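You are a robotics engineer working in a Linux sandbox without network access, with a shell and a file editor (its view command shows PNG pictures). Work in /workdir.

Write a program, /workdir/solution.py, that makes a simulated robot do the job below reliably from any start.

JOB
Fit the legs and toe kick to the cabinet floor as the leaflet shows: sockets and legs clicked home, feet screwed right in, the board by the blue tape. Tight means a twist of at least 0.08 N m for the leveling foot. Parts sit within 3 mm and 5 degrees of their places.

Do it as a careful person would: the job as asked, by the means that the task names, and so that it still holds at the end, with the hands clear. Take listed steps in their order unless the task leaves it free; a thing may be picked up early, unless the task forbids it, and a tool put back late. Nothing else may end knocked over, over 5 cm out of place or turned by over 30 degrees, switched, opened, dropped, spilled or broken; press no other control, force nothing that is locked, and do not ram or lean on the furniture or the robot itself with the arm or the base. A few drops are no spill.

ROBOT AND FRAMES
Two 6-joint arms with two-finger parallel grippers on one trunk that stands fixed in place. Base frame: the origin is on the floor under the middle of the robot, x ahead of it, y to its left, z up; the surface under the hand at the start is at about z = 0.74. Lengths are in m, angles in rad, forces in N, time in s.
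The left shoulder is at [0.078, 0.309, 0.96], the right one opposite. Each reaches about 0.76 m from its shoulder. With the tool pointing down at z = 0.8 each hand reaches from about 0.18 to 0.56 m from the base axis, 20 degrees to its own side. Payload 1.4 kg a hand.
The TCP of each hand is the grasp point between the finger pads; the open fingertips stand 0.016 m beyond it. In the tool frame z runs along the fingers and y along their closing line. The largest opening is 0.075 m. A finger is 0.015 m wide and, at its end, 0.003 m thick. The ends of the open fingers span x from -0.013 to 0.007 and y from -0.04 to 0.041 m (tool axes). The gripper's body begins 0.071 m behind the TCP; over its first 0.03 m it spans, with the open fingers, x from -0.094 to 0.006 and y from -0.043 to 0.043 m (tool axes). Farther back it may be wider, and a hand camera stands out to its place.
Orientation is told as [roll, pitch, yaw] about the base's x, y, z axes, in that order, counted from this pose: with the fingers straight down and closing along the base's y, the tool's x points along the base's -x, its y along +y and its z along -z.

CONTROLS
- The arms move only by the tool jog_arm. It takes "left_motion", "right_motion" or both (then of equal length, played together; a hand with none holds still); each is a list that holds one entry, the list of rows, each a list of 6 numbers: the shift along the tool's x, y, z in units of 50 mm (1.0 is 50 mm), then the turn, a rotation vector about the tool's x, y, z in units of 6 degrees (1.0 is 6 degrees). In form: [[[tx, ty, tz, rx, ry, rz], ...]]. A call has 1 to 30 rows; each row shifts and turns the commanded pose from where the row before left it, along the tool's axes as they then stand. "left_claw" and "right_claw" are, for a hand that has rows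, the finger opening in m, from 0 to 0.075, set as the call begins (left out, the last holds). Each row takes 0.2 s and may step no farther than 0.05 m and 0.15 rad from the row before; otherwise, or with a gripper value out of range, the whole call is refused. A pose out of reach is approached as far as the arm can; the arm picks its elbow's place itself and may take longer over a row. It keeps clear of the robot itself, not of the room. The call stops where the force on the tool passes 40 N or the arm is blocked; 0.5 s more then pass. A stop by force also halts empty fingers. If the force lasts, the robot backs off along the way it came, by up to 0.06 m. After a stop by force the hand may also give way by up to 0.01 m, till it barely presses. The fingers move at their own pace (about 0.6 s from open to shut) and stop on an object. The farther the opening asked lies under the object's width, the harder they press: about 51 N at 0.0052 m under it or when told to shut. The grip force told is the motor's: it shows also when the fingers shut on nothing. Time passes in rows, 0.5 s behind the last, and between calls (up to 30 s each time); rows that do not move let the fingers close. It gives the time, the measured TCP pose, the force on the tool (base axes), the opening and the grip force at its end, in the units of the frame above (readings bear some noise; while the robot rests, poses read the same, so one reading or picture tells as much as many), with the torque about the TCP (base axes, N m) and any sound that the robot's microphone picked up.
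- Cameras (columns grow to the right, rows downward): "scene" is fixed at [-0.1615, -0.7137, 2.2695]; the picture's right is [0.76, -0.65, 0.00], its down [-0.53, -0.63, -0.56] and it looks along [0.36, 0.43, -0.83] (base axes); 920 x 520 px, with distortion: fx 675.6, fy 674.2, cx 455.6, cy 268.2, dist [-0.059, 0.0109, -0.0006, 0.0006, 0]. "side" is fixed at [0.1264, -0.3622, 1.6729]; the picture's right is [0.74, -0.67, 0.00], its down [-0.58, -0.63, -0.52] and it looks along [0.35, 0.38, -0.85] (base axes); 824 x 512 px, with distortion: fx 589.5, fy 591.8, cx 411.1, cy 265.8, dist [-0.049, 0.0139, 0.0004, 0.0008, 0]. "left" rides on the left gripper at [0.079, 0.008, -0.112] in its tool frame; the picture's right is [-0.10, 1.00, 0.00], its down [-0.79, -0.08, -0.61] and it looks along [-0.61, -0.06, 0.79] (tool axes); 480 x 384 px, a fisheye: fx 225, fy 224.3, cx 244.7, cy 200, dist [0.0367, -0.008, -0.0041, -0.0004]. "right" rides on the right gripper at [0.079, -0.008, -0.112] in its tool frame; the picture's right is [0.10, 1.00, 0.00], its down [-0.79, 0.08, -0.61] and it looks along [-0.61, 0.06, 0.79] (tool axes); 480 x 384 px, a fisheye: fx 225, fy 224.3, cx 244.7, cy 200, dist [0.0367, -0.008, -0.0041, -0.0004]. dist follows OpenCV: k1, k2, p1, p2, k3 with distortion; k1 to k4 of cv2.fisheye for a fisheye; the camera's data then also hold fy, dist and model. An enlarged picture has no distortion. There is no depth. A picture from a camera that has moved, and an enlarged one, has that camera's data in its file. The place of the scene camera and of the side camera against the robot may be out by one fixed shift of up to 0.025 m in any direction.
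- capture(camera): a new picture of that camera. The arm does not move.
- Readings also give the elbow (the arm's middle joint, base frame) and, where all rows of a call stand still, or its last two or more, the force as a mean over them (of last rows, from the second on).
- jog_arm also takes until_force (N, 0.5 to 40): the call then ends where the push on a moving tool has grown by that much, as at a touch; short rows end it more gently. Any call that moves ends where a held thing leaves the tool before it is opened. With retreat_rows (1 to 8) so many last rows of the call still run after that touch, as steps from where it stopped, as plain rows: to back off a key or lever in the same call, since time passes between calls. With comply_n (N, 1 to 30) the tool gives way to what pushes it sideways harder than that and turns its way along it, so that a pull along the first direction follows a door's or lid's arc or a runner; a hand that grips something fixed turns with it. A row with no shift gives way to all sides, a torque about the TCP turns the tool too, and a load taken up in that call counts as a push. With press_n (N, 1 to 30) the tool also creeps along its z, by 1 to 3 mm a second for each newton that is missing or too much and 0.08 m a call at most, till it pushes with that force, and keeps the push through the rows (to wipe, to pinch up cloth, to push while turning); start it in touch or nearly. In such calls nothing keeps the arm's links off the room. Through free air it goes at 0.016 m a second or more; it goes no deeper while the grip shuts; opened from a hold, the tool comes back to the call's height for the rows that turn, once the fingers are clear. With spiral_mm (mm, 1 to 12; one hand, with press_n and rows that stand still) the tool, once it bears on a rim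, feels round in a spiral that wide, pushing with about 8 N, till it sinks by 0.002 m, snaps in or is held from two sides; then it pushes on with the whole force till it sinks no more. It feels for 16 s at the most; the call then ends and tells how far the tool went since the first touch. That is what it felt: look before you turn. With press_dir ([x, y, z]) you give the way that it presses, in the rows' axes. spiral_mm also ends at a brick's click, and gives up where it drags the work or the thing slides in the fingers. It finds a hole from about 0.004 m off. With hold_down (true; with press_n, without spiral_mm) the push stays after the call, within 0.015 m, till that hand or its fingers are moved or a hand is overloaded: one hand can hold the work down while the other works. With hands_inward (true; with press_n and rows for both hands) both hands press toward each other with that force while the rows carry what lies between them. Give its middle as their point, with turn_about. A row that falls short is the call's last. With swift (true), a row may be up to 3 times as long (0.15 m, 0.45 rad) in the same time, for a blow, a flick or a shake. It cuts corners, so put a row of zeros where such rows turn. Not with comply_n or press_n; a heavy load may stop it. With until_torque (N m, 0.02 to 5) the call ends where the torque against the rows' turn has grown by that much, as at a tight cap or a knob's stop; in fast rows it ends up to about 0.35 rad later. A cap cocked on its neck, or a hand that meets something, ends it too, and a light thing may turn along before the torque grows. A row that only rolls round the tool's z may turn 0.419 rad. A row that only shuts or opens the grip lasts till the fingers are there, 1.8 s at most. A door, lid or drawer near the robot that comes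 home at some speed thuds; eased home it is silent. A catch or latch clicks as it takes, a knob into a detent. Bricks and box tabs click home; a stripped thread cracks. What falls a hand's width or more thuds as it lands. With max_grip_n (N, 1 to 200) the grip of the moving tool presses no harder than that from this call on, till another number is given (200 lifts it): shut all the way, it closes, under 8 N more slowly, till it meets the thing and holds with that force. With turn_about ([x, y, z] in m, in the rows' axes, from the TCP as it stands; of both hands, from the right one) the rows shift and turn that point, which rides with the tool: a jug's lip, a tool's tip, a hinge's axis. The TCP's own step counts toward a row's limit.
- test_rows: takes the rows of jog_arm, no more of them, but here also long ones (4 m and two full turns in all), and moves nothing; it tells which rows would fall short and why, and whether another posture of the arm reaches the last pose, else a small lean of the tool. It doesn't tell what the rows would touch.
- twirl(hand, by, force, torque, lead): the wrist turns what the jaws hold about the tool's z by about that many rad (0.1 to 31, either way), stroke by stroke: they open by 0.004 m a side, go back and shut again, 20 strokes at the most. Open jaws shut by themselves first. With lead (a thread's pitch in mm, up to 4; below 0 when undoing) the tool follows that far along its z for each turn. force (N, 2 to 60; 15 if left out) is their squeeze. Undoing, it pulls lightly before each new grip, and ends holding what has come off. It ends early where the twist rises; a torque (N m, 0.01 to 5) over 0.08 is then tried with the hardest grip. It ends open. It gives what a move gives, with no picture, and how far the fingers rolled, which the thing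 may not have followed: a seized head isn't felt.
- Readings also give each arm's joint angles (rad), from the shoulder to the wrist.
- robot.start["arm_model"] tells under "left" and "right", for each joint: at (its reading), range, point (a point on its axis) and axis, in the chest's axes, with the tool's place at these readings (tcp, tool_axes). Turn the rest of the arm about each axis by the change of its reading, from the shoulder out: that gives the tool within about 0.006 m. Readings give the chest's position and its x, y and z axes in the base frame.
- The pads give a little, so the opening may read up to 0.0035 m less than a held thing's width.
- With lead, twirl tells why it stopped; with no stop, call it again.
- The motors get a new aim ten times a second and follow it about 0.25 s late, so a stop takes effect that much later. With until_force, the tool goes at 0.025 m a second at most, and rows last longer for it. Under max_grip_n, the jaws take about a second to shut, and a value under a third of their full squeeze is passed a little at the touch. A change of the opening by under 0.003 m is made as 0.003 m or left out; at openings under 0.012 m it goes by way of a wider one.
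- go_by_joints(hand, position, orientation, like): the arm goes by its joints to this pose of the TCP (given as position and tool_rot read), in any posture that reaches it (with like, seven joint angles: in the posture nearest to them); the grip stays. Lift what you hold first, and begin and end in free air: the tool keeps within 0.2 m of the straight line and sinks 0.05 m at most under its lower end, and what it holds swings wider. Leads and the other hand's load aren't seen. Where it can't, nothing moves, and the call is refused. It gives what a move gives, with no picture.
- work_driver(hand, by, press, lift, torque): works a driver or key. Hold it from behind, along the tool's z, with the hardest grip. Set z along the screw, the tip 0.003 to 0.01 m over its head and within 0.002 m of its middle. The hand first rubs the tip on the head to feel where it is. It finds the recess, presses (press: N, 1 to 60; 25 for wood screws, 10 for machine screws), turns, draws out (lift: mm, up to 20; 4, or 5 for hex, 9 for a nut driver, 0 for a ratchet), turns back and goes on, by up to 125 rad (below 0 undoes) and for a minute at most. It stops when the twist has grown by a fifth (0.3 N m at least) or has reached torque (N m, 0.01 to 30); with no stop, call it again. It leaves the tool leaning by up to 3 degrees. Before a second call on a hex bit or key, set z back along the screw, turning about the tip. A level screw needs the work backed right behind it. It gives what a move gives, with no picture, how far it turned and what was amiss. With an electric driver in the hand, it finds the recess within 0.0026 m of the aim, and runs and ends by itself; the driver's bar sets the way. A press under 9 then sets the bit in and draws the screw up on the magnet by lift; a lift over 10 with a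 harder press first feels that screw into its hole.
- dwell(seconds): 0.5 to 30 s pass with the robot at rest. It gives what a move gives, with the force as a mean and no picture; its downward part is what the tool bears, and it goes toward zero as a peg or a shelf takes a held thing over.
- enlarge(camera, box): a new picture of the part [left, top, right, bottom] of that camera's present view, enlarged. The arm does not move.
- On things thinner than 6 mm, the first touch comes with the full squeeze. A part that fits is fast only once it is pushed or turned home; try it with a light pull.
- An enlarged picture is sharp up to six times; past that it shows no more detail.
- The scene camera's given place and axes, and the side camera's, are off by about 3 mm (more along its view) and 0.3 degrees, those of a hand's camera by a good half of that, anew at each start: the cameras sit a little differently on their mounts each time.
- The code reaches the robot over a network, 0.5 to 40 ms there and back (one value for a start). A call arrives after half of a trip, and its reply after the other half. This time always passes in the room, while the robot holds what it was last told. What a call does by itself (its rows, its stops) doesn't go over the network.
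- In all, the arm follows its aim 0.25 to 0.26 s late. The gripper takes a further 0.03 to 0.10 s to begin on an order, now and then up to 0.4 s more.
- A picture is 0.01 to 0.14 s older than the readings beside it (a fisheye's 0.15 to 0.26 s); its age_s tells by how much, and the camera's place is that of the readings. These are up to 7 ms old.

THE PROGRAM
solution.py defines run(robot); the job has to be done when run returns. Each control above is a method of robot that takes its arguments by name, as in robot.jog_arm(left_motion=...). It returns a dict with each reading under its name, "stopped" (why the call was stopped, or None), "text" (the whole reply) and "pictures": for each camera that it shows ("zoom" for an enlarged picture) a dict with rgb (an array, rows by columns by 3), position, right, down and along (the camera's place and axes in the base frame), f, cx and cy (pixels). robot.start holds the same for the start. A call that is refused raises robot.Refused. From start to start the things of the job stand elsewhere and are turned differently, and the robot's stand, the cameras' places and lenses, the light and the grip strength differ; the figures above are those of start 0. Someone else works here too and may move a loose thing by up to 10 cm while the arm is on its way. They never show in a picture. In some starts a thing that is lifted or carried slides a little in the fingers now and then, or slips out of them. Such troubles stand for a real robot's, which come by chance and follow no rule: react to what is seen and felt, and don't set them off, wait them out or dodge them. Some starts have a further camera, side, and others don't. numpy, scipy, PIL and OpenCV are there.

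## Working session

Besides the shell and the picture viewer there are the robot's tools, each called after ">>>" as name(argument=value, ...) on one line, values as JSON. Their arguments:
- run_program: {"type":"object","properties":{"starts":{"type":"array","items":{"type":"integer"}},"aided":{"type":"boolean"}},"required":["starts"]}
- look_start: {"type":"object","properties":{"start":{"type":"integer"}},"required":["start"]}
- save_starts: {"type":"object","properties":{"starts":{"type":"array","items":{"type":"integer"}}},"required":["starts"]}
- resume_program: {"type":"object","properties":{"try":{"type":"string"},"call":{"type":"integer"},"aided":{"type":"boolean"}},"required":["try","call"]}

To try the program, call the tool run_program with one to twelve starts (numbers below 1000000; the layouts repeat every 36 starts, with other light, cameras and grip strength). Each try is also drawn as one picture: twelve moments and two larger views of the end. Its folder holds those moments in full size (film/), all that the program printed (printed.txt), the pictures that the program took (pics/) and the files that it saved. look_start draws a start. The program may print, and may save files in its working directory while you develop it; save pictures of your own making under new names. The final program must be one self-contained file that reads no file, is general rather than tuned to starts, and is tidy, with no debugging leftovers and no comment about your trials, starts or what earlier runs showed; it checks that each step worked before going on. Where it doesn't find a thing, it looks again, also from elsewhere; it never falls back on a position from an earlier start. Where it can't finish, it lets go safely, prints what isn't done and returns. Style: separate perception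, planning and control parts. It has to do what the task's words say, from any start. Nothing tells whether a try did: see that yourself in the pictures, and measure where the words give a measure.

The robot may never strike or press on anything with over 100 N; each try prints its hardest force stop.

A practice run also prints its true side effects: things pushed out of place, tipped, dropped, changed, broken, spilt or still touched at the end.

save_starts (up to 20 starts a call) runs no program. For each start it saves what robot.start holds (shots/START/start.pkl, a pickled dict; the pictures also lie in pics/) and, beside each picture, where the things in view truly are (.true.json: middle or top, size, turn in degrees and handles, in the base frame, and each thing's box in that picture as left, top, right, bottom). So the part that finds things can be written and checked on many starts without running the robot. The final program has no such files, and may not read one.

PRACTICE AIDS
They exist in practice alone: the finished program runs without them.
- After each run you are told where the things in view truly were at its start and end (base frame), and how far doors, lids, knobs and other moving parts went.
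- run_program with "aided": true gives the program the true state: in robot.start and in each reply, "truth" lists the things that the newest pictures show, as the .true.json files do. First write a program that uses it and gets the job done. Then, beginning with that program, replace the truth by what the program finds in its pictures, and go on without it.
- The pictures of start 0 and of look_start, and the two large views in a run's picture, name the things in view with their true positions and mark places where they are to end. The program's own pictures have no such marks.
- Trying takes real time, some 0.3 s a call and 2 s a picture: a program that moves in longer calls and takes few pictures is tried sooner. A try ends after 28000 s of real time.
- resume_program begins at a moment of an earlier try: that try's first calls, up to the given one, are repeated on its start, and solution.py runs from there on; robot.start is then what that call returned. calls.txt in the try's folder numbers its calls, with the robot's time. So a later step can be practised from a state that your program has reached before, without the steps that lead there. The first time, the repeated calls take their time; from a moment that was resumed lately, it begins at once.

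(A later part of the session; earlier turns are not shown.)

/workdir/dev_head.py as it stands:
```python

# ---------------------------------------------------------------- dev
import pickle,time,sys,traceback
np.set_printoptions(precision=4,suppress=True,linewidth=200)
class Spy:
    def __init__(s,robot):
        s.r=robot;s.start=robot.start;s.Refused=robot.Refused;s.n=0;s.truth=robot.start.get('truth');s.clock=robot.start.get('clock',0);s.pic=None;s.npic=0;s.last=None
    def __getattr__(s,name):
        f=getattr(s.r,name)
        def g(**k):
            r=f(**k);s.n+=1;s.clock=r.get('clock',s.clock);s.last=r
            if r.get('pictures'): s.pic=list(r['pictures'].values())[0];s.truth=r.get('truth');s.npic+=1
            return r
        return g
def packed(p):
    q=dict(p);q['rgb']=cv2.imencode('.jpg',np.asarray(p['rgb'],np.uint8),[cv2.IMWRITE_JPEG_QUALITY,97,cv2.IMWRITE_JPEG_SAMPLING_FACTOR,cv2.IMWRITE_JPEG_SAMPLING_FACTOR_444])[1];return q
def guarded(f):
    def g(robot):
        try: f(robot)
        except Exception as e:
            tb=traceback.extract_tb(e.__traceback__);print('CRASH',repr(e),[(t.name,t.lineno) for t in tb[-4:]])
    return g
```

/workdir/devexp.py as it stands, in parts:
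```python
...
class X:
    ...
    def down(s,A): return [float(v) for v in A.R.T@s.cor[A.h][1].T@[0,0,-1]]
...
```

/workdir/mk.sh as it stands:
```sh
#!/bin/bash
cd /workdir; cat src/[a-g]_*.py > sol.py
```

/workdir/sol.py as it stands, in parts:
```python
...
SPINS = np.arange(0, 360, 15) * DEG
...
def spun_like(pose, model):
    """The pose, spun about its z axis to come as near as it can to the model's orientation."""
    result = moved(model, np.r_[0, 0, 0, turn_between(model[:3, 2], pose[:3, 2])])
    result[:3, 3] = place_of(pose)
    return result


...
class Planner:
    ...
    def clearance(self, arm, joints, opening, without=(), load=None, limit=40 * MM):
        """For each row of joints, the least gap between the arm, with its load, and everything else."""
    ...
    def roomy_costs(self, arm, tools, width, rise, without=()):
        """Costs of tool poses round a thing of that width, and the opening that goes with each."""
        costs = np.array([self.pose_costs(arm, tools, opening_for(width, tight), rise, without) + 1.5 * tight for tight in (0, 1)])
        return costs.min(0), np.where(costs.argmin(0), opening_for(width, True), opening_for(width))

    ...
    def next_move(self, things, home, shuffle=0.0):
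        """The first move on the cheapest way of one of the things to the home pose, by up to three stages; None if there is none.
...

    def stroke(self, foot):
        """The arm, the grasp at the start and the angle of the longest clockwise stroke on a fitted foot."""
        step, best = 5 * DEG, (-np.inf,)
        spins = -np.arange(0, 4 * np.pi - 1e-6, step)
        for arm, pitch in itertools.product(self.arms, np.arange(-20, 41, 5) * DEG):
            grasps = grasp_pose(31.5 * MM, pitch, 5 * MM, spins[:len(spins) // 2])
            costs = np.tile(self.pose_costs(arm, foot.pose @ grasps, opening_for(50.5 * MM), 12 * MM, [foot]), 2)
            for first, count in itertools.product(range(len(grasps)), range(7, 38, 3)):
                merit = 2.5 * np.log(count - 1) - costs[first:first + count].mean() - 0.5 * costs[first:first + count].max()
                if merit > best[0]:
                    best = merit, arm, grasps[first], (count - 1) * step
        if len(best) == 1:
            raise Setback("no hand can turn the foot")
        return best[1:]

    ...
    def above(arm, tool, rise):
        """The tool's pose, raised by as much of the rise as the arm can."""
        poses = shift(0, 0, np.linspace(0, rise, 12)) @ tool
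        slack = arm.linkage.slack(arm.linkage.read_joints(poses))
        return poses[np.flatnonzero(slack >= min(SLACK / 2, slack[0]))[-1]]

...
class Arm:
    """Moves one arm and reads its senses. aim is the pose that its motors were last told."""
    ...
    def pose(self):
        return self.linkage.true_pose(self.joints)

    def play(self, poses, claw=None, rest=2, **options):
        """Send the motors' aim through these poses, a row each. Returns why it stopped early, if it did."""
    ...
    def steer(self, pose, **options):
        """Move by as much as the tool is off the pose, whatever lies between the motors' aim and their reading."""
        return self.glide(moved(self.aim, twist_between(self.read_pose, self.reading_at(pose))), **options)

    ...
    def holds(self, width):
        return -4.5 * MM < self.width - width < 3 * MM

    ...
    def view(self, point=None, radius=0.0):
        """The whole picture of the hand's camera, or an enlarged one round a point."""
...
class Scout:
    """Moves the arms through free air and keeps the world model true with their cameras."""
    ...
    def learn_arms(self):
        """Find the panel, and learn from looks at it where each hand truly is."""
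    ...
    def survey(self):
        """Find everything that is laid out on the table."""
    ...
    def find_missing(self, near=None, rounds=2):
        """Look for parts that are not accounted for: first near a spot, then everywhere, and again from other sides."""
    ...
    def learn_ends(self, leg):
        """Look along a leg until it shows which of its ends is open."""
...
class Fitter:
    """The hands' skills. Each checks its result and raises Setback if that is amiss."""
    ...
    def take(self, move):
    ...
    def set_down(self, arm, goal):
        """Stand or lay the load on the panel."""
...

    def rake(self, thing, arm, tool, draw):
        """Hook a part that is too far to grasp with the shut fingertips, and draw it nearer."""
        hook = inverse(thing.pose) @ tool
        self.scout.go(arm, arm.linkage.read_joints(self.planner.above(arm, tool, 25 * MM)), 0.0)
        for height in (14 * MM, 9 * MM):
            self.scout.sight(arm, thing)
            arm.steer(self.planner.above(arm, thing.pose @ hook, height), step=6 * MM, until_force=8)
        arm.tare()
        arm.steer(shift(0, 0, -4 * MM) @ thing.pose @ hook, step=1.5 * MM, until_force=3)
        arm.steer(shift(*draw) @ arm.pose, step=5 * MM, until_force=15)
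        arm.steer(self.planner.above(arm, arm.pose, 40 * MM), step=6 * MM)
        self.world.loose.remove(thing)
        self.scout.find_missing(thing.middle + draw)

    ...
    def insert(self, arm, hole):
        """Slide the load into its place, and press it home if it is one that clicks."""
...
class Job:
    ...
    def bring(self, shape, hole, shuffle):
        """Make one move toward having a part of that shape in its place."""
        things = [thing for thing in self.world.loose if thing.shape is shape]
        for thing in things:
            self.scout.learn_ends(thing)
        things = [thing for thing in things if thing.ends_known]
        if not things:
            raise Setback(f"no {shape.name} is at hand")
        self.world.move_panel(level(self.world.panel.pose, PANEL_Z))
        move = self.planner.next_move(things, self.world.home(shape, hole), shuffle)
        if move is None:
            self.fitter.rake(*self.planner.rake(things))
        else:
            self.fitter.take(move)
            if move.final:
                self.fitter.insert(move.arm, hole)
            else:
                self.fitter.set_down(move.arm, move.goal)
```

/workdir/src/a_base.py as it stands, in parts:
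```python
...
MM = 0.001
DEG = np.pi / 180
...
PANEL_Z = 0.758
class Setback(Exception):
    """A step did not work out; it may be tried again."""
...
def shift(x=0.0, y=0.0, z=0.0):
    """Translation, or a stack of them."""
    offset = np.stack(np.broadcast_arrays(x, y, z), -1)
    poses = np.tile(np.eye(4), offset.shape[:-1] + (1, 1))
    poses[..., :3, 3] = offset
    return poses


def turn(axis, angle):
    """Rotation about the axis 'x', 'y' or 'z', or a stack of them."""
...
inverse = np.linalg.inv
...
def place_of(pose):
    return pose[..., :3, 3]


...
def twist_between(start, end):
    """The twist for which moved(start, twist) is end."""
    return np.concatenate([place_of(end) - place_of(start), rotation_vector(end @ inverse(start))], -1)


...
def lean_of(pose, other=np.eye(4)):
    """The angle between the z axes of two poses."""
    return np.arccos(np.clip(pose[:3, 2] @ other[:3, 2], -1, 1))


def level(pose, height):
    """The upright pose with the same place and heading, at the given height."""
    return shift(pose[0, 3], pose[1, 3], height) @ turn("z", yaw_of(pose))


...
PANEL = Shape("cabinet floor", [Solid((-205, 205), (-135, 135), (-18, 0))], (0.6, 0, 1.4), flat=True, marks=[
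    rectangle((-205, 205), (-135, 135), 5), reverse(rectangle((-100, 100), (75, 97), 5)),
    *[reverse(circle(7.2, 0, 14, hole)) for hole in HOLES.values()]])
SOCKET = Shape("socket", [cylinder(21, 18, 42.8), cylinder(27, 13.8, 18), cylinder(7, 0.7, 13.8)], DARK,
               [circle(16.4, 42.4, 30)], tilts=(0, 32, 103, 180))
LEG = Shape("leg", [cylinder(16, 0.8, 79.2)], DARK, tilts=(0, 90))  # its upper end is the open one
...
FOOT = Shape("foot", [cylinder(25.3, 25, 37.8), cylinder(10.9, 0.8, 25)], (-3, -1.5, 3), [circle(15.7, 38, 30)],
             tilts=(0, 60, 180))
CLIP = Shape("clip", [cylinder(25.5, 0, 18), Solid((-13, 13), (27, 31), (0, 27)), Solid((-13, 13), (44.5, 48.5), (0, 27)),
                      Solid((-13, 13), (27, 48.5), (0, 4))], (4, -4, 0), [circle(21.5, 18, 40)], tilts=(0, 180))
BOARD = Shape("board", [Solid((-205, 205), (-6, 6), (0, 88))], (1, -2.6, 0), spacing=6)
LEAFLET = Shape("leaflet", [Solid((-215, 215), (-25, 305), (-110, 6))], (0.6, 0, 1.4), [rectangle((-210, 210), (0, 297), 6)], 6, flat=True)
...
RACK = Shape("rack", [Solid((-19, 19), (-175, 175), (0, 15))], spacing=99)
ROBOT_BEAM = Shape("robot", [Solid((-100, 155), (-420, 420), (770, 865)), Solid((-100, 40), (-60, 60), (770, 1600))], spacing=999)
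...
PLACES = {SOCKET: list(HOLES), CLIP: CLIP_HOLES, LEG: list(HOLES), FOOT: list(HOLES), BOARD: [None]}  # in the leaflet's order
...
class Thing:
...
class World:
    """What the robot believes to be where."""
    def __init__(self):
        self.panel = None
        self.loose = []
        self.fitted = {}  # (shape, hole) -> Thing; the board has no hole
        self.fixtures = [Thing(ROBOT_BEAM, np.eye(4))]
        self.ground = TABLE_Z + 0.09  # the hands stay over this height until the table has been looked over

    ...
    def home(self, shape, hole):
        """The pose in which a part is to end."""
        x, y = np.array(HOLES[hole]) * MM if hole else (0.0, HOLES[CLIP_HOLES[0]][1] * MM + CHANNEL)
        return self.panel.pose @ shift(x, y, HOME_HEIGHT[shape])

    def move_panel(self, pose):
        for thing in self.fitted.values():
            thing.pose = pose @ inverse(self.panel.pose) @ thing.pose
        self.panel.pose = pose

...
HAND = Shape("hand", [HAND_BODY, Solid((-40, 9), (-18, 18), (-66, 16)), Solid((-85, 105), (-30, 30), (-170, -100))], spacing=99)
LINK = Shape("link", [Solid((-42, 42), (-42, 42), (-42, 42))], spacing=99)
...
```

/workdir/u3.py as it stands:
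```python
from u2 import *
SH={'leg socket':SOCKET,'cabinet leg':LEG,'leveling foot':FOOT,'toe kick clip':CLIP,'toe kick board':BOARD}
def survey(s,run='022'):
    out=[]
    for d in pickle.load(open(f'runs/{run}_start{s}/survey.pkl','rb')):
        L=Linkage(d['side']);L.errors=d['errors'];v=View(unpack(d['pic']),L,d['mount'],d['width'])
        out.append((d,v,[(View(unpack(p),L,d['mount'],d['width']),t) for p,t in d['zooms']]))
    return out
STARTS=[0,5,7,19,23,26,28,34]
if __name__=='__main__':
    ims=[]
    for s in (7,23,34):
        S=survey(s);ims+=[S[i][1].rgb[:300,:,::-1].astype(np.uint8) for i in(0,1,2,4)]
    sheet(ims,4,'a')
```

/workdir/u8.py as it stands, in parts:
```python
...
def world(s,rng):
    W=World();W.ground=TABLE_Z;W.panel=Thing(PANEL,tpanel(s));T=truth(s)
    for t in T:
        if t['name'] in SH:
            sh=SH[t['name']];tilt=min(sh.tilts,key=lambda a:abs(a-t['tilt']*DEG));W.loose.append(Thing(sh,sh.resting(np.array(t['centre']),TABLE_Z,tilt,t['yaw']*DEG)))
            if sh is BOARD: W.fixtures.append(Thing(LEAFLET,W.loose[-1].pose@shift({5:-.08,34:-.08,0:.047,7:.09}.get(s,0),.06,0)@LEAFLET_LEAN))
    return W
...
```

View /workdir/start0/pics/000_side.png

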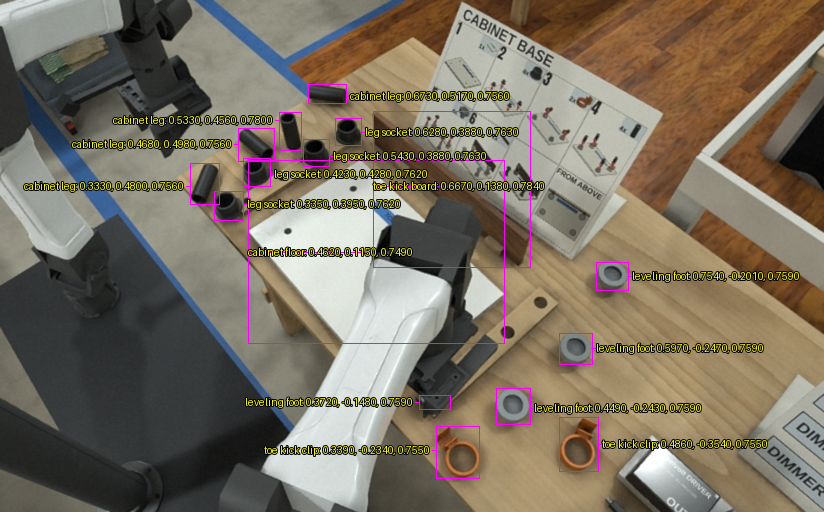

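```bash
cd /workdir; cat lib_truth.py u1.py u2.py; ls runs | tail -30; ls runs/022_start0; nproc
```

```text
import json,pickle
def truth(s):
    th={}
    for c in ['scene','side','left','right']:
        try: t=json.load(open(f'shots/{s}/pics/000_{c}.true.json'))['things']
        except Exception: continue
        for x in t: th[(x['name'],tuple(x['centre']))]=x
    return [th[k] for k in sorted(th)]
def start(s): return pickle.load(open(f'shots/{s}/start.pkl','rb'))
from sol import *
import pickle,time
from lib_truth import *
np.set_printoptions(precision=4,suppress=True,linewidth=200)
def tool_pose(r,h):
    T=np.eye(4);T[:3,:3]=Rotation.from_euler('xyz',r[h+'_tool_rot']).as_matrix();T=T@FINGERS_DOWN;T[:3,3]=r[h+'_position'];return T
def cam_pose(p):
    T=np.eye(4);T[:3,:3]=Rotation.from_matrix(np.c_[p['right'],p['down'],p['along']]).as_matrix();T[:3,3]=p['position'];return T
def mkview(p,r,h,L=None):
    L=L or Linkage(h);T=tool_pose(r,h);return View(p,L,inverse(T)@cam_pose(p),r[h+"_width"])
def draw(v,items,k=1):
    im=cv2.resize(v.rgb[:,:,::-1].astype(np.uint8),None,fx=k,fy=k,interpolation=cv2.INTER_CUBIC)
    cs,_=cv2.findContours(cv2.resize((v.open>0).astype(np.uint8),None,fx=k,fy=k,interpolation=cv2.INTER_NEAREST),cv2.RETR_LIST,cv2.CHAIN_APPROX_NONE);cv2.drawContours(im,cs,-1,(255,128,0),1)
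    for sh,T,oth in items:
        o=Outline(v,sh,T,oth)
        for u,b in zip(o.pixels,o.border): cv2.circle(im,tuple((((u+.5)*k-.5)*16).astype(int).tolist()),14,(0,255,0) if b else (0,255,255),-1,cv2.LINE_AA,4)
    return im
def sheet(ims,n,name):
    h=max(i.shape[0] for i in ims);w=max(i.shape[1] for i in ims)
    ims=[cv2.copyMakeBorder(i,0,h-i.shape[0],0,w-i.shape[1],0) for i in ims];ims+=[ims[0]*0]*(-len(ims)%n)
    cv2.imwrite('/workdir/v/'+name+'.png',np.vstack([np.hstack(ims[i:i+n]) for i in range(0,len(ims),n)]))
def tpanel(s):
    f=[t for t in truth(s) if t['name']=='cabinet floor'][0];return shift(*f['centre'][:2],PANEL_Z)@turn('z',f['yaw']*DEG)
if __name__=='__main__':
    L=pickle.load(open('runs/007_start4/log.pkl','rb'));ims=[]
    for h,pc,Rc,r,p in L:
        v=mkview(p,r,h);g=tpanel(4);t=time.time()
        s=locate(v,PANEL,g,camera_doubt(v,place_of(g),15,3.5));tw=twist_between(g,s.pose)
        print(h,'%.2f %.2f'%(s.match,s.in_view),(tw[:3]/MM).round(1),(tw[3:]/DEG).round(1),(np.sqrt(np.diag(s.covariance))/np.r_[[MM]*3,[DEG]*3]).round(2),'%.2fs'%(time.time()-t),(v.joints-np.array(r[h+'_joint angles'])[[0,1,3,4,5,6]]).round(3).__abs__().max())
        ims.append(draw(v,[(PANEL,s.pose,())]))
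    sheet(ims[::3][:12],4,'a')
from u1 import *
import json,glob
def loadpic(f):
    p=json.load(open(f[:-4]+'.json'));p['rgb']=cv2.imread(f)[:,:,::-1];return p
def unpack(p):
    q=dict(p);q['rgb']=cv2.imdecode(p['rgb'],1);return q
if __name__=='__main__':
    D=pickle.load(open('runs/021_start0/survey.pkl','rb'))
    for d in D[::3]: print(d['side'],(d['errors']/Linkage.ERROR_SIZE).round(1))
    M={d['side']:d['mount'] for d in D};L={h:Linkage(h) for h in M};looks=[];P=tpanel(0)
    for f in sorted(glob.glob('runs/021_start0/pics/*.png'))[6:21]:
        h=f.split('_')[-1][:-4];v=View(loadpic(f),L[h],M[h],.075);s=locate(v,PANEL,P,camera_doubt(v,place_of(P),18,4));looks.append((v,s))
        tw=twist_between(P,s.pose);print(h,v.joints.round(2),'%.2f %.2f'%(s.match,s.in_view),(tw[:3]/MM).round(1),(tw[3:]/DEG).round(1))
    loc=[inverse(v.pose)@s.pose for v,s in looks];Q=calibrate(P,looks);print(twist_between(P,Q))
    for h in L: print((L[h].errors/Linkage.ERROR_SIZE).round(1))
    print([ (np.linalg.norm(twist_between(Q,v.pose@l)[:3])/MM).round(1).item() for (v,s),l in zip(looks,loc)])
005_start0
006_start3
007_start4
008_start4
009_start25
010_start25
011_start25
012_start25
013_start25
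014_start25
015_start25
016_start25
017_start25
018_start25
018_start3
018_start4
018_start9
019_start0
019_start7
020_start0
021_start0
021_start7
022_start0
022_start19
022_start23
022_start26
022_start28
022_start34
022_start5
022_start7
calls.txt
film
film.png
pics
printed.txt
solution.py
survey.pkl
2
```

```bash
cd /workdir; head -12 runs/022_start0/calls.txt | cut -c1-200; tail -3 runs/022_start0/calls.txt | cut -c1-200; cat runs/022_start0/printed.txt | tail -5 | cut -c1-200; cat u8.py | head -60
```

```text
1 0.1 s capture
2 0.1 s capture
3 3.6 s jog_arm
4 6.4 s jog_arm
5 6.4 s capture
6 8.5 s jog_arm
7 8.5 s capture
8 11.7 s jog_arm
9 11.7 s capture
10 16.8 s jog_arm
11 16.8 s capture
12 20.1 s jog_arm
64 89.9 s enlarge
65 90.0 s enlarge
66 90.0 s enlarge
looks 15 panel err [ 6.3 -0.1] 0.6 t 65.8 57 6
['2.8/0.5', '2.2/0.3', '2.2/0.2', '7.9/0.9', '6.0/0.5']
from u3 import *
import sys
class A:
    def __init__(s,h): s.side=h;s.linkage=Linkage(h);s.joints=Job.parking(None);s.pose=s.linkage.forward(s.joints);s.load=None
def world(s,rng):
    W=World();W.ground=TABLE_Z;W.panel=Thing(PANEL,tpanel(s));T=truth(s)
    for t in T:
        if t['name'] in SH:
            sh=SH[t['name']];tilt=min(sh.tilts,key=lambda a:abs(a-t['tilt']*DEG));W.loose.append(Thing(sh,sh.resting(np.array(t['centre']),TABLE_Z,tilt,t['yaw']*DEG)))
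            if sh is BOARD: W.fixtures.append(Thing(LEAFLET,W.loose[-1].pose@shift({5:-.08,34:-.08,0:.047,7:.09}.get(s,0),.06,0)@LEAFLET_LEAN))
    return W
if __name__=='__main__':
  for s in eval(sys.argv[1]):
    W=world(s,None);arms=[A('left'),A('right')];P=Planner(W,arms);line=[];t0=time.time()
    holes=sorted(HOLES,key=lambda h:-min(np.linalg.norm(place_of(W.home(SOCKET,h))-a.linkage.base) for a in arms))
    for sh in(SOCKET,CLIP,LEG,FOOT):
        line.append(sh.name[0].upper())
        for h in holes:
            if sh is CLIP and h not in CLIP_HOLES: continue
            st=''
            for k in range(5):
                T=[t for t in W.loose if t.shape is sh]
                if not T: st='none';break
                try: m=P.next_move(T,W.home(sh,h))
                except Setback:
                    try: t,a,tool,d=P.rake(T);t.pose=shift(*d)@t.pose;st+='RAKE%s%.0f/%.0f'%(a.side[0],np.arccos(-tool[2,2])/DEG,np.linalg.norm(d)/MM);continue
                    except Setback: st+='FAIL';break
                lean=np.arccos(-(m.thing.pose@m.grasp)[2,2])/DEG;al=np.arccos(-m.grasp[2,2])/DEG
                st+=m.arm.side[0]+('%.0f'%al if m.final else '%.0f'%lean+('_' if m.goal[2,2]<.5 else '^'))
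                m.thing.pose=m.goal
                if m.final:
                    W.loose.remove(m.thing);W.fitted[sh,h]=m.thing
                    if sh is FOOT: a,g,sw=P.stroke(m.thing);st+='(%s%.0f/%.0f)'%(a.side[0],np.arccos(-g[2,2])/DEG,sw/DEG)
                    break
            line.append(st)
    try: m,g=P.board_move([t for t in W.loose if t.shape is BOARD][0],W.home(BOARD,None));b='%s x%.0f p%.0f sk%.0f ln%.0f'%(m.arm.side[0],m.grasp[0,3]/MM,np.arccos(-m.grasp[2,2])/DEG,np.linalg.norm(rotation_vector(g@inverse(m.grasp)))/DEG,np.arccos(m.goal[2,2].clip(-1,1))/DEG)
    except Setback: b='BFAIL'
    line=[x for x in line if 'FAIL' in x or 'RAKE' in x]+[b]
    print(s,*line,'%.0fs'%(time.time()-t0),flush=True)
```

```bash
cd /workdir; cat > src/g_job.py <<'EOF'


# ======================================================================================
# The job
# ======================================================================================


class Job:
    TRIES = 6

    def __init__(self, robot):
        self.robot, self.world = robot, World()
        self.arms = [Arm(robot, side) for side in ("left", "right")]
        self.planner = Planner(self.world, self.arms)
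        self.scout = Scout(self.world, self.arms, self.planner)
        self.fitter = Fitter(self.world, self.planner, self.scout)

    def far_first(self, holes):
        return sorted(holes, key=lambda hole: -min(np.linalg.norm(place_of(self.world.home(SOCKET, hole)) - arm.linkage.base)
                                                   for arm in self.arms))

    def bring(self, shape, hole, shuffle):
        """Make one move toward having a part of that shape in its place."""
        things = [thing for thing in self.world.loose if thing.shape is shape]
        for thing in things:
            self.scout.learn_ends(thing)
        things = [thing for thing in things if thing.ends_known]
        if not things:
            raise Setback(f"no {shape.name} is at hand")
        self.world.move_panel(level(self.world.panel.pose, PANEL_Z))
        move = self.planner.next_move(things, self.world.home(shape, hole), shuffle)
        if move is None:
            self.fitter.rake(*self.planner.rake(things))
        else:
            self.fitter.take(move)
            if move.final:
                self.fitter.insert(move.arm, hole)
            else:
                self.fitter.set_down(move.arm, move.goal)

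    def fit(self, shape, hole, attempt):
        for _ in range(8):
            if (shape, hole) not in self.world.fitted:
                self.bring(shape, hole, 1.5 * attempt)
        if (shape, hole) not in self.world.fitted:
            raise Setback(f"no {shape.name} could be brought to its place")
        if shape is FOOT and hole not in self.world.tight:
            self.fitter.screw(hole)
            self.world.tight.add(hole)

    def recover(self, spot=None):
        """Free the hands after a setback, and find again what has gone astray."""
        for arm in self.arms:
            if arm.load and not arm.holds(arm.load.width):
                spot, arm.load = place_of(arm.pose), None
            self.fitter.back_off(arm)
        for arm in self.arms:
            if arm.load:
                self.fitter.put_aside(arm)
        self.scout.find_missing(spot)

    def persist(self, step, *args):
        """Try a step until it works; returns whether it did."""
        setback = None
        for attempt in range(self.TRIES):
            try:
                if setback:
                    self.recover(*setback.args[1:])
                step(*args, attempt)
                return True
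            except Setback as error:
                print(f"Setback: {error.args[0]}.")
                setback = error
        return False

    def prepare(self, attempt):
        self.scout.learn_arms()
        self.scout.survey()

    def work(self):
        for shape in (SOCKET, CLIP, LEG, FOOT):
            for hole in self.far_first(PLACES[shape]):
                if not self.persist(self.fit, shape, hole):
                    return
EOF
python - <<'EOF'
import re
p='src/a_base.py';s=open(p).read()
s=s.replace("""        self.fixtures = [Thing(ROBOT_BEAM""","""        self.tight = set()  # the holes whose feet are screwed in
        self.fixtures = [Thing(ROBOT_BEAM""")
open(p,'w').write(s)
p='src/f_fit.py';s=open(p).read()
s=s.replace("""    def rake(self, thing, arm, tool, draw):""","""    def back_off(self, arm):
        \"\"\"Lift a hand out from among the parts.\"\"\"
        if self.planner.clearance(arm, arm.joints[None], arm.width, load=arm.load)[0] < 15 * MM:
            arm.aim = arm.read_pose
            if not arm.load and 5 * MM < arm.width < 60 * MM:
                arm.play([], claw=arm.width + 12 * MM, rest=4)
            arm.steer(self.planner.above(arm, arm.pose, 45 * MM), step=6 * MM, until_force=20)

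    def put_aside(self, arm):
        \"\"\"Set the load down wherever the hand can.\"\"\"
        self.set_down(arm, self.planner.resting_place(arm))

    def rake(self, thing, arm, tool, draw):""")
open(p,'w').write(s)
p='src/c_plan.py';s=open(p).read()
s=s.replace("""    def stroke(self, foot):""","""    def resting_place(self, arm):
        \"\"\"The stage on which the arm can best set its load down.\"\"\"
        load, spins = arm.load, turn("z", SPINS if arm.load.thing.shape.round else np.zeros(1))
        for lying in (False, True):
            stages = self.stages(load.thing, lying)
            costs = [self.roomy_costs(arm, stage @ spins @ inverse(load.seat), load.width, 22 * MM)[0].min() for stage in stages]
            if np.isfinite(costs).any():
                return stages[np.argmin(costs)]
        raise Setback(f"there is no place to set the {load.thing.shape.name} down")

    def stroke(self, foot):""")
open(p,'w').write(s)
EOF
cat > dev_main.py <<'EOF'

import io,functools,os
LOG=open('log.txt','w');G={}
def log(*a):
    s=G.get('spy');print('%4d %6.1f'%((s.n,s.clock) if s else (0,0)),*a,file=LOG,flush=True)
def mm(v): return '['+' '.join('%.1f'%x for x in np.ravel(v)/MM)+']'
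def dg(v): return '['+' '.join('%.1f'%x for x in np.ravel(v)/DEG)+']'
def tw(a,b): t=twist_between(a,b);return mm(t[:3])+dg(t[3:])
def brief(x):
    if isinstance(x,Arm): return x.side
    if isinstance(x,Shape): return x.name
    if isinstance(x,Thing): return '%s@%s/%.0f'%(x.shape.name,mm(x.middle),lean_of(x.pose)/DEG)
    if isinstance(x,Move): return '%s %s c%.1f lean%.0f al%.0f %s'%(x.arm.side,brief(x.thing),x.cost,np.arccos(-(x.thing.pose@x.grasp)[2,2].clip(-1,1))/DEG,np.arccos(-x.grasp[2,2].clip(-1,1))/DEG,'final' if x.final else 'stage'+mm(place_of(x.goal)))
    if isinstance(x,(str,int,bool)): return str(x)
    if isinstance(x,float): return '%.4f'%x
    return ''
def trace(cls,name,after=None,before=True):
    f=getattr(cls,name)
    @functools.wraps(f)
    def g(self,*a,**k):
        if before: log(name,*[b for b in map(brief,a) if b])
        r=f(self,*a,**k)
        if after:
            t=after(self,r,*a)
            if t: log('   ',name,'>',t)
        return r
    setattr(cls,name,g)
SHAPES={s.name:s for s in (PANEL,SOCKET,LEG,FOOT,CLIP,BOARD,LEAFLET,RACK,ROBOT_BEAM,HAND,LINK)}
class Pk(pickle.Pickler):
    def persistent_id(s,o):
        if isinstance(o,Shape): return o.name
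        if isinstance(o,Spy): return 'spy'
        if isinstance(o,View) : return 'view'
class Up(pickle.Unpickler):
    def persistent_load(s,i): return G['spy'] if i=='spy' else None if i=='view' else SHAPES[i]
    def find_class(s,m,n): return globals()[n] if n in globals() and m.split('.')[0] not in('numpy','builtins') else super().find_class(m,n)
def state(job):
    return dict(world=job.world.__dict__,arms=[{**a.__dict__,'linkage':a.linkage.errors} for a in job.arms])
def flat(o):
    if isinstance(o,(Thing,Load)):
        if id(o) not in flat.seen: flat.seen[id(o)]=('OBJ',type(o).__name__,id(o),{k:flat(v) for k,v in o.__dict__.items()})
        return flat.seen[id(o)]
    if isinstance(o,Shape): return ('SHAPE',o.name)
    if isinstance(o,(Spy,View)): return None
    if isinstance(o,dict): return ('DICT',[(flat(k),flat(v)) for k,v in o.items()])
    if isinstance(o,list): return [flat(v) for v in o]
    if isinstance(o,tuple): return ('TUP',[flat(v) for v in o])
    return o
def unflat(o,seen):
    if isinstance(o,list): return [unflat(v,seen) for v in o]
    if not isinstance(o,tuple): return o
    if o[0]=='SHAPE': return SHAPES[o[1]]
    if o[0]=='DICT': return {unflat(k,seen):unflat(v,seen) for k,v in o[1]}
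    if o[0]=='TUP': return tuple(unflat(v,seen) for v in o[1])
    if o[2] not in seen: seen[o[2]]=globals()[o[1]](**{k:unflat(v,seen) for k,v in o[3].items()})
    return seen[o[2]]
STATES={}
def checkpoint(job,tag=''):
    flat.seen={};STATES[G['spy'].n]=pickle.dumps(flat(state(job)));pickle.dump(STATES,open('states.pkl','wb'));log('CHECKPOINT',tag)
def restore(job,folder,n):
    st=unflat(pickle.loads(pickle.load(open(folder+'/states.pkl','rb'))[n]),{})
    job.world.__dict__.update(st['world'])
    for a,d in zip(job.arms,st['arms']):
        a.linkage.errors=d['linkage']
        for k in d:
            if k not in('robot','linkage','lens'): setattr(a,k,d[k])
_cap=Spy.__getattr__
def _spy(s,name):
    g=_cap(s,name)
    def h(**k):
        r=g(**k)
        if name in('capture','enlarge'): s.cam=k['camera']
        elif r.get('stopped') or r.get('heard'): log('      !',r.get('stopped'),'|',r.get('heard'))
        return r
    return h
Spy.__getattr__=_spy
def pic(): return '#%d'%(G['spy'].npic+G.get('pic0',0))
VIEWS=[]
_locate=locate
def locate(view,shape,guess,cov,others=()):
    s=_locate(view,shape,guess,cov,others)
    if G.get('verbose'):
        log('      see',pic(),shape.name,'m%.2f d%.2f v%.2f'%(s.match,s.detail,s.in_view),tw(guess@shift(*shape.middle),s.pose@shift(*shape.middle)))
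        VIEWS.append(dict(n=G['spy'].n,pic=G['spy'].npic+G.get('pic0',0),side='left' if view.linkage.sense<0 else 'right',errors=view.linkage.errors.copy(),mount=view.mount,width=[a.width for a in G['job'].arms if a.linkage is view.linkage][0],shape=shape.name,guess=guess.copy(),cov=cov,pose=s.pose.copy(),others=[(o.shape.name,o.pose.copy()) for o in others]))
    return s
_print=print
def print(*a,**k):
    if 'file' not in k: log('PRINT',*a)
    _print(*a,**k)
def setup(robot):
    spy=G['spy']=Spy(robot);job=G['job']=Job(spy)
    for n in('take','set_down','rake','insert','screw','let_go','back_off','put_aside','take_board','insert_board','turn_clip','straighten'):
        if hasattr(Fitter,n): trace(Fitter,n)
    trace(Fitter,'stroke',lambda s,r,*a:'%.0f'%(r/DEG),False)
    trace(Fitter,'centre',lambda s,r,*a:'h %.1f'%(r/MM),False)
    trace(Fitter,'close_in',lambda s,r,arm,th,g,*a:tw(th.pose@g,arm.pose),False)
    trace(Scout,'gauge',lambda s,r,arm,hole:tw(spun_like(r,arm.load.thing.pose) if arm.load.thing.shape.round else r,arm.load.thing.pose)+' F'+str(arm.force),False)
    trace(Arm,'press',lambda s,r,*a:'F'+str(s.force-s.idle_force)+' z %.1f'%(s.pose[2,3]/MM),False)
    trace(Arm,'grip',lambda s,r,*a:'w %.1f'%(s.width/MM),False)
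    trace(Arm,'feel_for_hole',lambda s,r,*a:'z %.1f'%(s.pose[2,3]/MM))
    for n in('find_missing','learn_ends','find_board','find_panel'): trace(Scout,n,lambda s,r,*a:'',n!='learn_ends')
    f=Job.bring
    def bring(self,shape,hole,*a):
        checkpoint(self,'%s %s'%(shape.name,hole));return f(self,shape,hole,*a)
    Job.bring=bring
    f2=Fitter.screw
    def screw(self,*a): checkpoint(job,'screw');return f2(self,*a)
    Fitter.screw=screw
    return job
def finish(job):
    checkpoint(job,'end');pickle.dump(VIEWS,open('views.pkl','wb'))
    _print('t %.0f n %d fitted %d'%(G['spy'].clock,G['spy'].n,len(job.world.fitted)))
EOF
cat > dev_1.py <<'EOF'
@guarded
def run(robot):
    job=setup(robot)
    try:
        job.prepare(0)
        for t in job.world.loose: log(brief(t),t.ends_known)
        G['verbose']=1
        job.TRIES=2
        job.work()
    finally: finish(job)
EOF
cat > dv.sh <<'EOF'
#!/bin/bash
cd /workdir; ./mk.sh; cat sol.py dev_head.py dev_main.py $1 > solution.py; python -c "import solution"
EOF
chmod +x dv.sh; ./dv.sh dev_1.py
```

```text
(no output)
```

>>> run_program(starts=[25,3])

```text
start 25: the program ran to its end; ended at 675 s after 539 calls; force stops 0; side effects: lg clip0 is still touched; picture: runs/023_start25/film.png
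truly, at the start (base frame, m): cabinet floor middle [0.343, 0.208, 0.749], turned -89.0 degrees; toe kick clip middle [0.293, -0.177, 0.755], turned -7.0 degrees; toe kick clip middle [0.423, -0.229, 0.755], turned 13.0 degrees; toe kick board middle [0.518, 0.22, 0.784], turned -90.0 degrees; leg socket middle [0.223, 0.488, 0.763], turned -90.0 degrees; cabinet leg middle [0.223, 0.569, 0.756], turned 154.0 degrees; leveling foot middle [0.206, -0.201, 0.759], turned 23.0 degrees; leg socket middle [0.308, 0.488, 0.763], turned -90.0 degrees; cabinet leg middle [0.308, 0.593, 0.78], turned -60.0 degrees; leveling foot middle [0.539, -0.126, 0.759], turned 10.0 degrees; leg socket middle [0.393, 0.488, 0.763], turned -90.0 degrees; cabinet leg middle [0.369, 0.613, 0.756], turned -84.0 degrees; leveling foot middle [0.392, -0.048, 0.759], turned -90.0 degrees; leg socket middle [0.478, 0.488, 0.763], turned -90.0 degrees; cabinet leg middle [0.549, 0.563, 0.756], turned -28.0 degrees; leveling foot middle [0.477, -0.048, 0.759], turned -90.0 degrees
truly, at the end (base frame, m): cabinet floor middle [0.343, 0.208, 0.749], turned -89.0 degrees; toe kick clip middle [0.254, 0.273, 0.798], turned 1.0 degrees; toe kick clip middle [0.435, 0.054, 0.778], turned -91.0 degrees; toe kick board middle [0.518, 0.22, 0.784], turned -90.0 degrees; leg socket middle [0.264, 0.362, 0.767], turned -87.0 degrees; cabinet leg middle [0.223, 0.569, 0.756], turned 154.0 degrees; leveling foot middle [0.206, -0.201, 0.759], turned 23.0 degrees; leg socket middle [0.267, 0.052, 0.767], turned -166.0 degrees; cabinet leg middle [0.308, 0.593, 0.78], turned -60.0 degrees; leveling foot middle [0.539, -0.126, 0.759], turned 10.0 degrees; leg socket middle [0.423, 0.054, 0.767], turned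 -173.0 degrees; cabinet leg middle [0.369, 0.613, 0.756], turned -84.0 degrees; leveling foot middle [0.392, -0.048, 0.759], turned -90.0 degrees; leg socket middle [0.42, 0.364, 0.767], turned -94.0 degrees; cabinet leg middle [0.549, 0.563, 0.756], turned -28.0 degrees; leveling foot middle [0.477, -0.048, 0.759], turned -90.0 degrees
Setback: no clip could be brought to its place.
Setback: the clip sits awry in the hand.
t 675 n 539 fitted 5

start 3: the program ran to its end; ended at 1233 s after 994 calls; force stops 1, the hardest at 41 N; side effects: none; picture: runs/023_start3/film.png
truly, at the start (base frame, m): cabinet floor middle [0.383, 0.055, 0.749], turned -87.0 degrees; toe kick clip middle [0.271, -0.418, 0.755], turned -102.0 degrees; toe kick clip middle [0.543, -0.375, 0.755], turned 107.0 degrees; toe kick board middle [0.568, 0.07, 0.784], turned -90.0 degrees; leg socket middle [0.273, 0.338, 0.763], turned -90.0 degrees; cabinet leg middle [0.261, 0.465, 0.756], turned 109.0 degrees; leveling foot middle [0.406, -0.282, 0.759], turned 16.0 degrees; leg socket middle [0.358, 0.338, 0.763], turned -90.0 degrees; cabinet leg middle [0.334, 0.46, 0.756], turned 107.0 degrees; leveling foot middle [0.232, -0.288, 0.759], turned 132.0 degrees; leg socket middle [0.443, 0.338, 0.763], turned -90.0 degrees; cabinet leg middle [0.446, 0.453, 0.756], turned 4.0 degrees; leveling foot middle [0.424, -0.418, 0.759], turned 27.0 degrees; leg socket middle [0.528, 0.338, 0.763], turned -90.0 degrees; cabinet leg middle [0.652, 0.464, 0.756], turned 12.0 degrees; leveling foot middle [0.588, -0.248, 0.759], turned -113.0 degrees
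truly, at the end (base frame, m): cabinet floor middle [0.379, 0.06, 0.749], turned -88.0 degrees; toe kick clip middle [0.45, -0.097, 0.778], turned 113.0 degrees; toe kick clip middle [0.464, 0.216, 0.778], turned -96.0 degrees; toe kick board middle [0.568, 0.07, 0.784], turned -90.0 degrees; leg socket middle [0.305, -0.097, 0.767], turned -165.0 degrees; cabinet leg middle [0.461, -0.092, 0.803], turned -37.0 degrees; leveling foot middle [0.461, -0.092, 0.838], turned -127.0 degrees; leg socket middle [0.296, 0.213, 0.767], turned -131.0 degrees; cabinet leg middle [0.452, 0.218, 0.803], turned 166.0 degrees; leveling foot middle [0.232, -0.288, 0.759], turned 132.0 degrees; leg socket middle [0.461, -0.092, 0.767], turned 54.0 degrees; cabinet leg middle [0.305, -0.097, 0.803], turned 17.0 degrees; leveling foot middle [0.424, -0.418, 0.759], turned 27.0 degrees; leg socket middle [0.452, 0.218, 0.767], turned -114.0 degrees; cabinet leg middle [0.297, 0.213, 0.803], turned 115.0 degrees; leveling foot middle [0.588, -0.248, 0.759], turned -113.0 degrees
Setback: a leg is not where it was.
Setback: a leg is not where it was.
Setback: the leg would not go into its place.
t 1233 n 993 fitted 11
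CRASH Refused('row 1 steps farther than a row can; nothing moved') [('h', 1918), ('g', 1836), ('call', 67), ('_answer', 53)]
```

```bash
cd /workdir; grep -v " see " runs/023_start3/log.txt | cut -c1-170 | head -150
```

```text
   2    0.0 find_panel
  38   67.0 find_board
  69   99.5 find_missing
  69   99.5 board@[561.4 69.0 783.6]/0 True
  69   99.5 socket@[434.9 340.8 760.2]/0 True
  69   99.5 socket@[349.2 340.8 760.9]/0 True
  69   99.5 socket@[263.9 340.8 761.2]/1 True
  69   99.5 socket@[519.7 340.9 760.6]/0 True
  69   99.5 leg@[323.5 462.4 758.9]/92 False
  69   99.5 leg@[252.3 470.1 752.8]/90 False
  69   99.5 leg@[439.8 457.5 752.9]/89 True
  69   99.5 leg@[111.9 464.1 755.7]/93 False
  69   99.5 foot@[395.9 -284.6 761.1]/1 True
  69   99.5 foot@[577.9 -250.8 759.3]/1 True
  69   99.5 foot@[413.6 -420.3 761.6]/1 True
  69   99.5 foot@[222.5 -290.7 761.6]/1 True
  69   99.5 clip@[546.3 -375.4 753.2]/0 True
  69   99.5 clip@[251.1 -418.3 754.4]/0 True
  69   99.5 CHECKPOINT socket right tape-side
  69   99.5 take left socket@[434.9 340.8 760.2]/0 c1.5 lean28 al28 final
  74  110.4     close_in > [-0.7 0.3 -1.3][0.1 -0.1 0.0]
  75  112.2     grip > w 40.8
  77  113.9 insert left right tape-side
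  80  119.7     gauge > [-2.3 4.2 26.6][1.0 0.5 0.0] F[-1.9   1.79  0.08]
  83  121.1     gauge > [0.0 1.6 21.9][1.0 0.7 -0.0] F[-1.61  1.76  0.26]
  86  122.6     gauge > [-0.3 1.7 12.4][-0.3 -0.6 0.0] F[ 3.2 -2.9 -0.7]
  89  124.1     gauge > [3.5 -2.8 21.2][-0.9 -0.9 0.0] F[-3.51  3.5  -0.02]
  92  125.6     gauge > [-0.1 0.1 15.6][-0.3 0.2 -0.0] F[-3.6   3.33  0.34]
  93  127.7       ! stopped in row 7 (left hand): the force on the tool changed by as much as was asked; the commanded pose now lies on the row's line, as far along as th
  98  130.8     gauge > [-1.3 1.2 14.5][-0.1 0.4 -0.0] F[ 0.1   0.21 -1.2 ]
 101  132.2     gauge > [0.6 -0.7 19.8][0.4 1.0 -0.0] F[-2.75  2.92 -0.11]
 104  133.6     gauge > [-2.5 2.5 12.7][-0.1 -0.3 0.0] F[ 3.53 -2.85  0.13]
 107  135.2     gauge > [2.4 -2.1 20.4][-0.4 -0.7 0.0] F[-3.62  3.43 -0.06]
 110  136.6     gauge > [-0.6 0.7 15.3][0.3 0.1 0.0] F[-0.19  0.38  0.82]
 113  138.0     gauge > [-1.7 0.5 14.4][0.2 0.2 -0.0] F[ 0.47 -0.46 -0.18]
 116  139.3     gauge > [-1.3 0.1 14.9][0.0 0.2 -0.0] F[ 0.1   0.31 -0.21]
 119  140.7     gauge > [-0.9 0.6 14.8][0.2 0.2 -0.0] F[ 2.26 -2.1  -0.76]
 121  144.2       ! stopped in row 9 (left hand): the force on the tool changed by as much as was asked; the commanded pose now lies on the row's line, as far along as th
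 125  151.9       ! None | snap
 128  156.2     press > F[-8.07  7.68 32.2 ] z 774.6
 128  156.2 let_go left 0.0620
 132  163.5 CHECKPOINT socket left tape-side
 132  163.5 take left socket@[519.7 340.9 760.6]/0 c0.2 lean0 al0 final
 141  174.9     close_in > [0.9 -0.8 -0.2][-0.0 -0.1 0.3]
 142  176.7     grip > w 40.3
 144  178.4 insert left left tape-side
 147  181.5     gauge > [-0.4 0.2 26.0][-0.1 0.2 0.0] F[ 3.45 -1.04 -0.92]
 150  183.0     gauge > [-0.5 -0.7 23.5][-0.3 -0.2 0.0] F[ 2.56 -0.32 -0.71]
 153  184.6     gauge > [2.0 -1.0 19.9][-0.0 -0.4 -0.0] F[0.21 0.08 0.32]
 156  186.1     gauge > [-0.6 -0.5 15.6][0.6 2.9 0.0] F[ 0.6  -0.28  0.21]
 159  187.8     gauge > [-1.1 -0.2 13.4][0.1 0.9 0.0] F[ 3.33 -0.38 -0.82]
 162  189.2     gauge > [-1.0 0.0 15.8][0.0 0.0 -0.0] F[ 0.79 -0.29 -0.75]
 165  190.5     gauge > [1.3 -0.5 17.1][-0.1 -0.4 -0.0] F[-1.33  0.2  -1.19]
 168  191.8     gauge > [-0.5 -0.1 15.7][-0.1 -0.1 -0.0] F[ 2.23 -0.79 -0.83]
 169  194.2       ! stopped in row 8 (left hand): the force on the tool changed by as much as was asked; the commanded pose now lies on the row's line, as far along as th
 173  200.3       ! None | snap
 180  209.5     press > F[ 4.26 -0.67 33.01] z 772.4
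 180  209.5 let_go left 0.0620
 184  216.4 CHECKPOINT socket right plain
 184  216.4 take left socket@[263.9 340.8 761.2]/1 c0.3 lean1 al0 final
 188  222.9     close_in > [-0.5 0.3 0.1][0.2 0.2 0.1]
 189  224.7     grip > w 39.8
 191  226.4 insert left right plain
 194  232.1     gauge > [4.4 4.1 23.1][-0.2 -0.4 0.0] F[-0.19 -0.29  0.5 ]
 197  233.7     gauge > [2.3 0.4 21.7][-0.0 -0.3 0.0] F[-1.38  2.86  0.24]
 200  235.2     gauge > [-1.7 2.8 14.3][0.4 0.0 0.0] F[ 1.89 -3.37 -0.44]
 203  236.5     gauge > [0.2 -2.5 17.8][-0.3 -0.2 0.0] F[-1.1   1.76 -0.3 ]
 206  237.9     gauge > [-1.0 -0.4 15.2][0.0 -0.1 0.0] F[-1.23  1.47 -0.69]
 209  239.2     gauge > [-0.9 -0.4 15.5][0.0 0.1 -0.0] F[ 0.82 -1.81  0.02]
 212  240.6     gauge > [0.0 0.1 15.6][0.1 -0.1 0.0] F[-0.57  0.75 -0.5 ]
 213  243.3       ! stopped in row 10 (left hand): the force on the tool changed by as much as was asked; the commanded pose now lies on the row's line, as far along as t
 217  249.4       ! None | snap
 222  255.9     press > F[ 4.41 -7.39 33.55] z 779.5
 222  255.9 let_go left 0.0620
 226  262.6 CHECKPOINT socket left plain
 226  262.6 take left socket@[349.2 340.8 760.9]/0 c0.2 lean0 al0 final
 230  270.9     close_in > [-0.4 1.4 0.5][0.1 0.1 -0.2]
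 231  272.6     grip > w 39.8
 233  274.4 insert left left plain
 236  277.4     gauge > [0.0 -1.9 32.5][-1.6 -2.4 -0.0] F[-0.21  0.01  0.84]
 239  279.1     gauge > [1.3 1.0 12.6][-1.2 -0.1 -0.0] F[-1.84  0.75  0.35]
 242  280.6     gauge > [1.6 -1.0 12.1][-1.0 -0.5 -0.0] F[-0.7   0.86 -0.71]
 245  282.1     gauge > [0.0 -0.0 13.0][-0.5 0.2 0.0] F[ 0.16  0.11 -1.52]
 248  283.3     gauge > [0.0 -0.1 14.8][-0.0 -0.0 -0.0] F[ 0.49  0.18 -2.09]
 261  300.4     press > F[ 4.85 -3.4  31.39] z 791.4
 266  305.1     gauge > [-3.3 0.9 18.8][1.4 0.9 0.0] F[ 0.31  0.17 -1.93]
 269  306.6     gauge > [-1.8 -0.6 16.9][0.6 0.4 0.0] F[ 1.12 -1.35 -0.64]
 272  307.9     gauge > [0.6 -0.1 14.6][0.0 -0.2 -0.0] F[ 1.09 -0.74 -0.73]
 275  309.2     gauge > [1.1 -1.6 20.2][0.5 -0.4 -0.0] F[-0.57  0.11 -1.13]
 278  310.7     gauge > [-0.2 0.0 14.2][-0.6 0.0 0.0] F[-0.32 -0.58  0.21]
 288  325.0       ! None | snap
 291  328.7     press > F[ 4.89  0.47 26.65] z 779.2
 291  328.7 let_go left 0.0620
 295  335.6 CHECKPOINT clip right tape-side
 295  335.6 take right clip@[251.1 -418.3 754.4]/0 c1.3 lean0 al0 final
 301  346.0     close_in > [0.9 -0.1 -0.1][0.2 -0.0 0.3]
 302  347.9     grip > w 48.8
 304  349.6 insert right right tape-side
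 307  354.5     gauge > [1.2 -0.7 47.7][1.3 -0.7 -0.1] F[ 0.37  0.51 -0.02]
 310  356.7     gauge > [1.7 -0.0 34.9][-0.9 1.2 0.2] F[0.21 0.18 0.42]
 313  358.4     gauge > [-1.2 -0.9 23.7][-0.2 1.2 -0.1] F[ 4.81  2.21 -0.44]
 316  360.1     gauge > [-0.6 -1.1 27.6][-0.0 -0.3 -0.2] F[ 4.42  1.61 -0.56]
 319  361.6     gauge > [2.3 0.3 30.4][0.3 -0.4 -0.1] F[-2.91 -1.38 -0.55]
 322  363.2     gauge > [-0.6 -0.2 28.3][-0.2 -0.3 -0.0] F[0.58 0.08 0.41]
 325  369.5     press > F[3.47 0.56 7.78] z 782.8
 325  369.5 let_go right 0.0710
 329  374.8 CHECKPOINT clip left tape-side
 329  374.8 take right clip@[546.3 -375.4 753.2]/0 c7.6 lean0 al0 stage[289.4 1.6 758.0]
 339  389.2     close_in > [0.1 0.6 -0.6][-0.2 -0.1 0.2]
 340  391.1     grip > w 48.5
 342  392.8 set_down right
 347  401.9       ! stopped in row 6 (right hand): the force on the tool changed by as much as was asked; the commanded pose now lies on the row's line, as far along as t
 347  401.9 let_go right 0.0710
 352  407.0 CHECKPOINT clip left tape-side
 352  407.0 take right clip@[287.3 -2.5 773.8]/0 c7.7 lean0 al0 stage[417.7 57.4 758.0]
 364  420.3     close_in > [1.1 0.4 0.8][0.0 -0.5 0.2]
 365  422.1     grip > w 48.5
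 367  423.8 set_down right
 372  432.9       ! stopped in row 5 (right hand): the force on the tool changed by as much as was asked; the commanded pose now lies on the row's line, as far along as t
 372  432.9 let_go right 0.0710
 377  438.0 CHECKPOINT clip left tape-side
 377  438.0 take right clip@[420.2 63.8 772.8]/0 c8.1 lean0 al0 stage[288.0 51.8 758.0]
 387  451.2     close_in > [-1.2 -0.5 0.3][-0.1 -0.0 0.0]
 388  453.3     grip > w 49.9
 390  455.0 set_down right
 396  467.0       ! stopped in row 8 (right hand): the force on the tool changed by as much as was asked; the commanded pose now lies on the row's line, as far along as t
 396  467.0 let_go right 0.0710
 401  471.9 CHECKPOINT clip left tape-side
 401  471.9 take right clip@[288.0 52.4 774.0]/0 c8.1 lean10 al10 stage[345.6 155.7 758.0]
 406  482.8     close_in > [1.0 -0.9 -0.9][2.2 -1.0 -1.0]
 407  484.7     grip > w 48.6
 409  486.4 set_down right
 414  493.2       ! stopped in row 3 (right hand): the force on the tool changed by as much as was asked; the commanded pose now lies on the row's line, as far along as t
 414  493.2 let_go right 0.0710
 419  498.1 CHECKPOINT clip left tape-side
 419  498.1 take right clip@[345.1 150.1 775.1]/0 c4.7 lean44 al44 final
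 427  508.8     close_in > [0.9 -0.4 0.4][-0.0 0.0 -0.7]
 428  510.7     grip > w 48.8
 430  512.4 insert right left tape-side
 433  515.2     gauge > [-0.4 -3.8 40.6][-0.9 0.2 0.3] F[-1.93 -2.23  0.71]
 436  516.9     gauge > [0.9 -1.4 34.3][-0.3 -0.1 0.0] F[-0.48 -0.4   0.56]
 439  518.6     gauge > [0.9 0.1 27.5][0.2 -0.2 0.1] F[-2.6  -3.61  0.5 ]
 442  520.1     gauge > [-0.4 -1.5 24.0][-0.1 -0.1 0.1] F[ 1.76  2.08 -0.8 ]
 445  521.9     gauge > [2.2 1.9 31.2][0.4 -0.3 -0.0] F[-2.04 -3.48 -0.29]
 448  523.6     gauge > [-1.3 -1.8 25.0][-0.0 0.4 -0.1] F[ 2.42  3.23 -0.84]
 451  525.0     gauge > [0.9 1.6 31.1][0.3 0.1 -0.2] F[-1.77 -3.53 -0.19]
 454  526.5     gauge > [-0.3 0.1 28.1][0.1 -0.0 0.1] F[0.8  1.31 0.16]
 456  531.7     press > F[-1.31 -2.62  7.35] z 788.3
 456  531.7 let_go right 0.0710
 460  537.0 CHECKPOINT leg right tape-side
```

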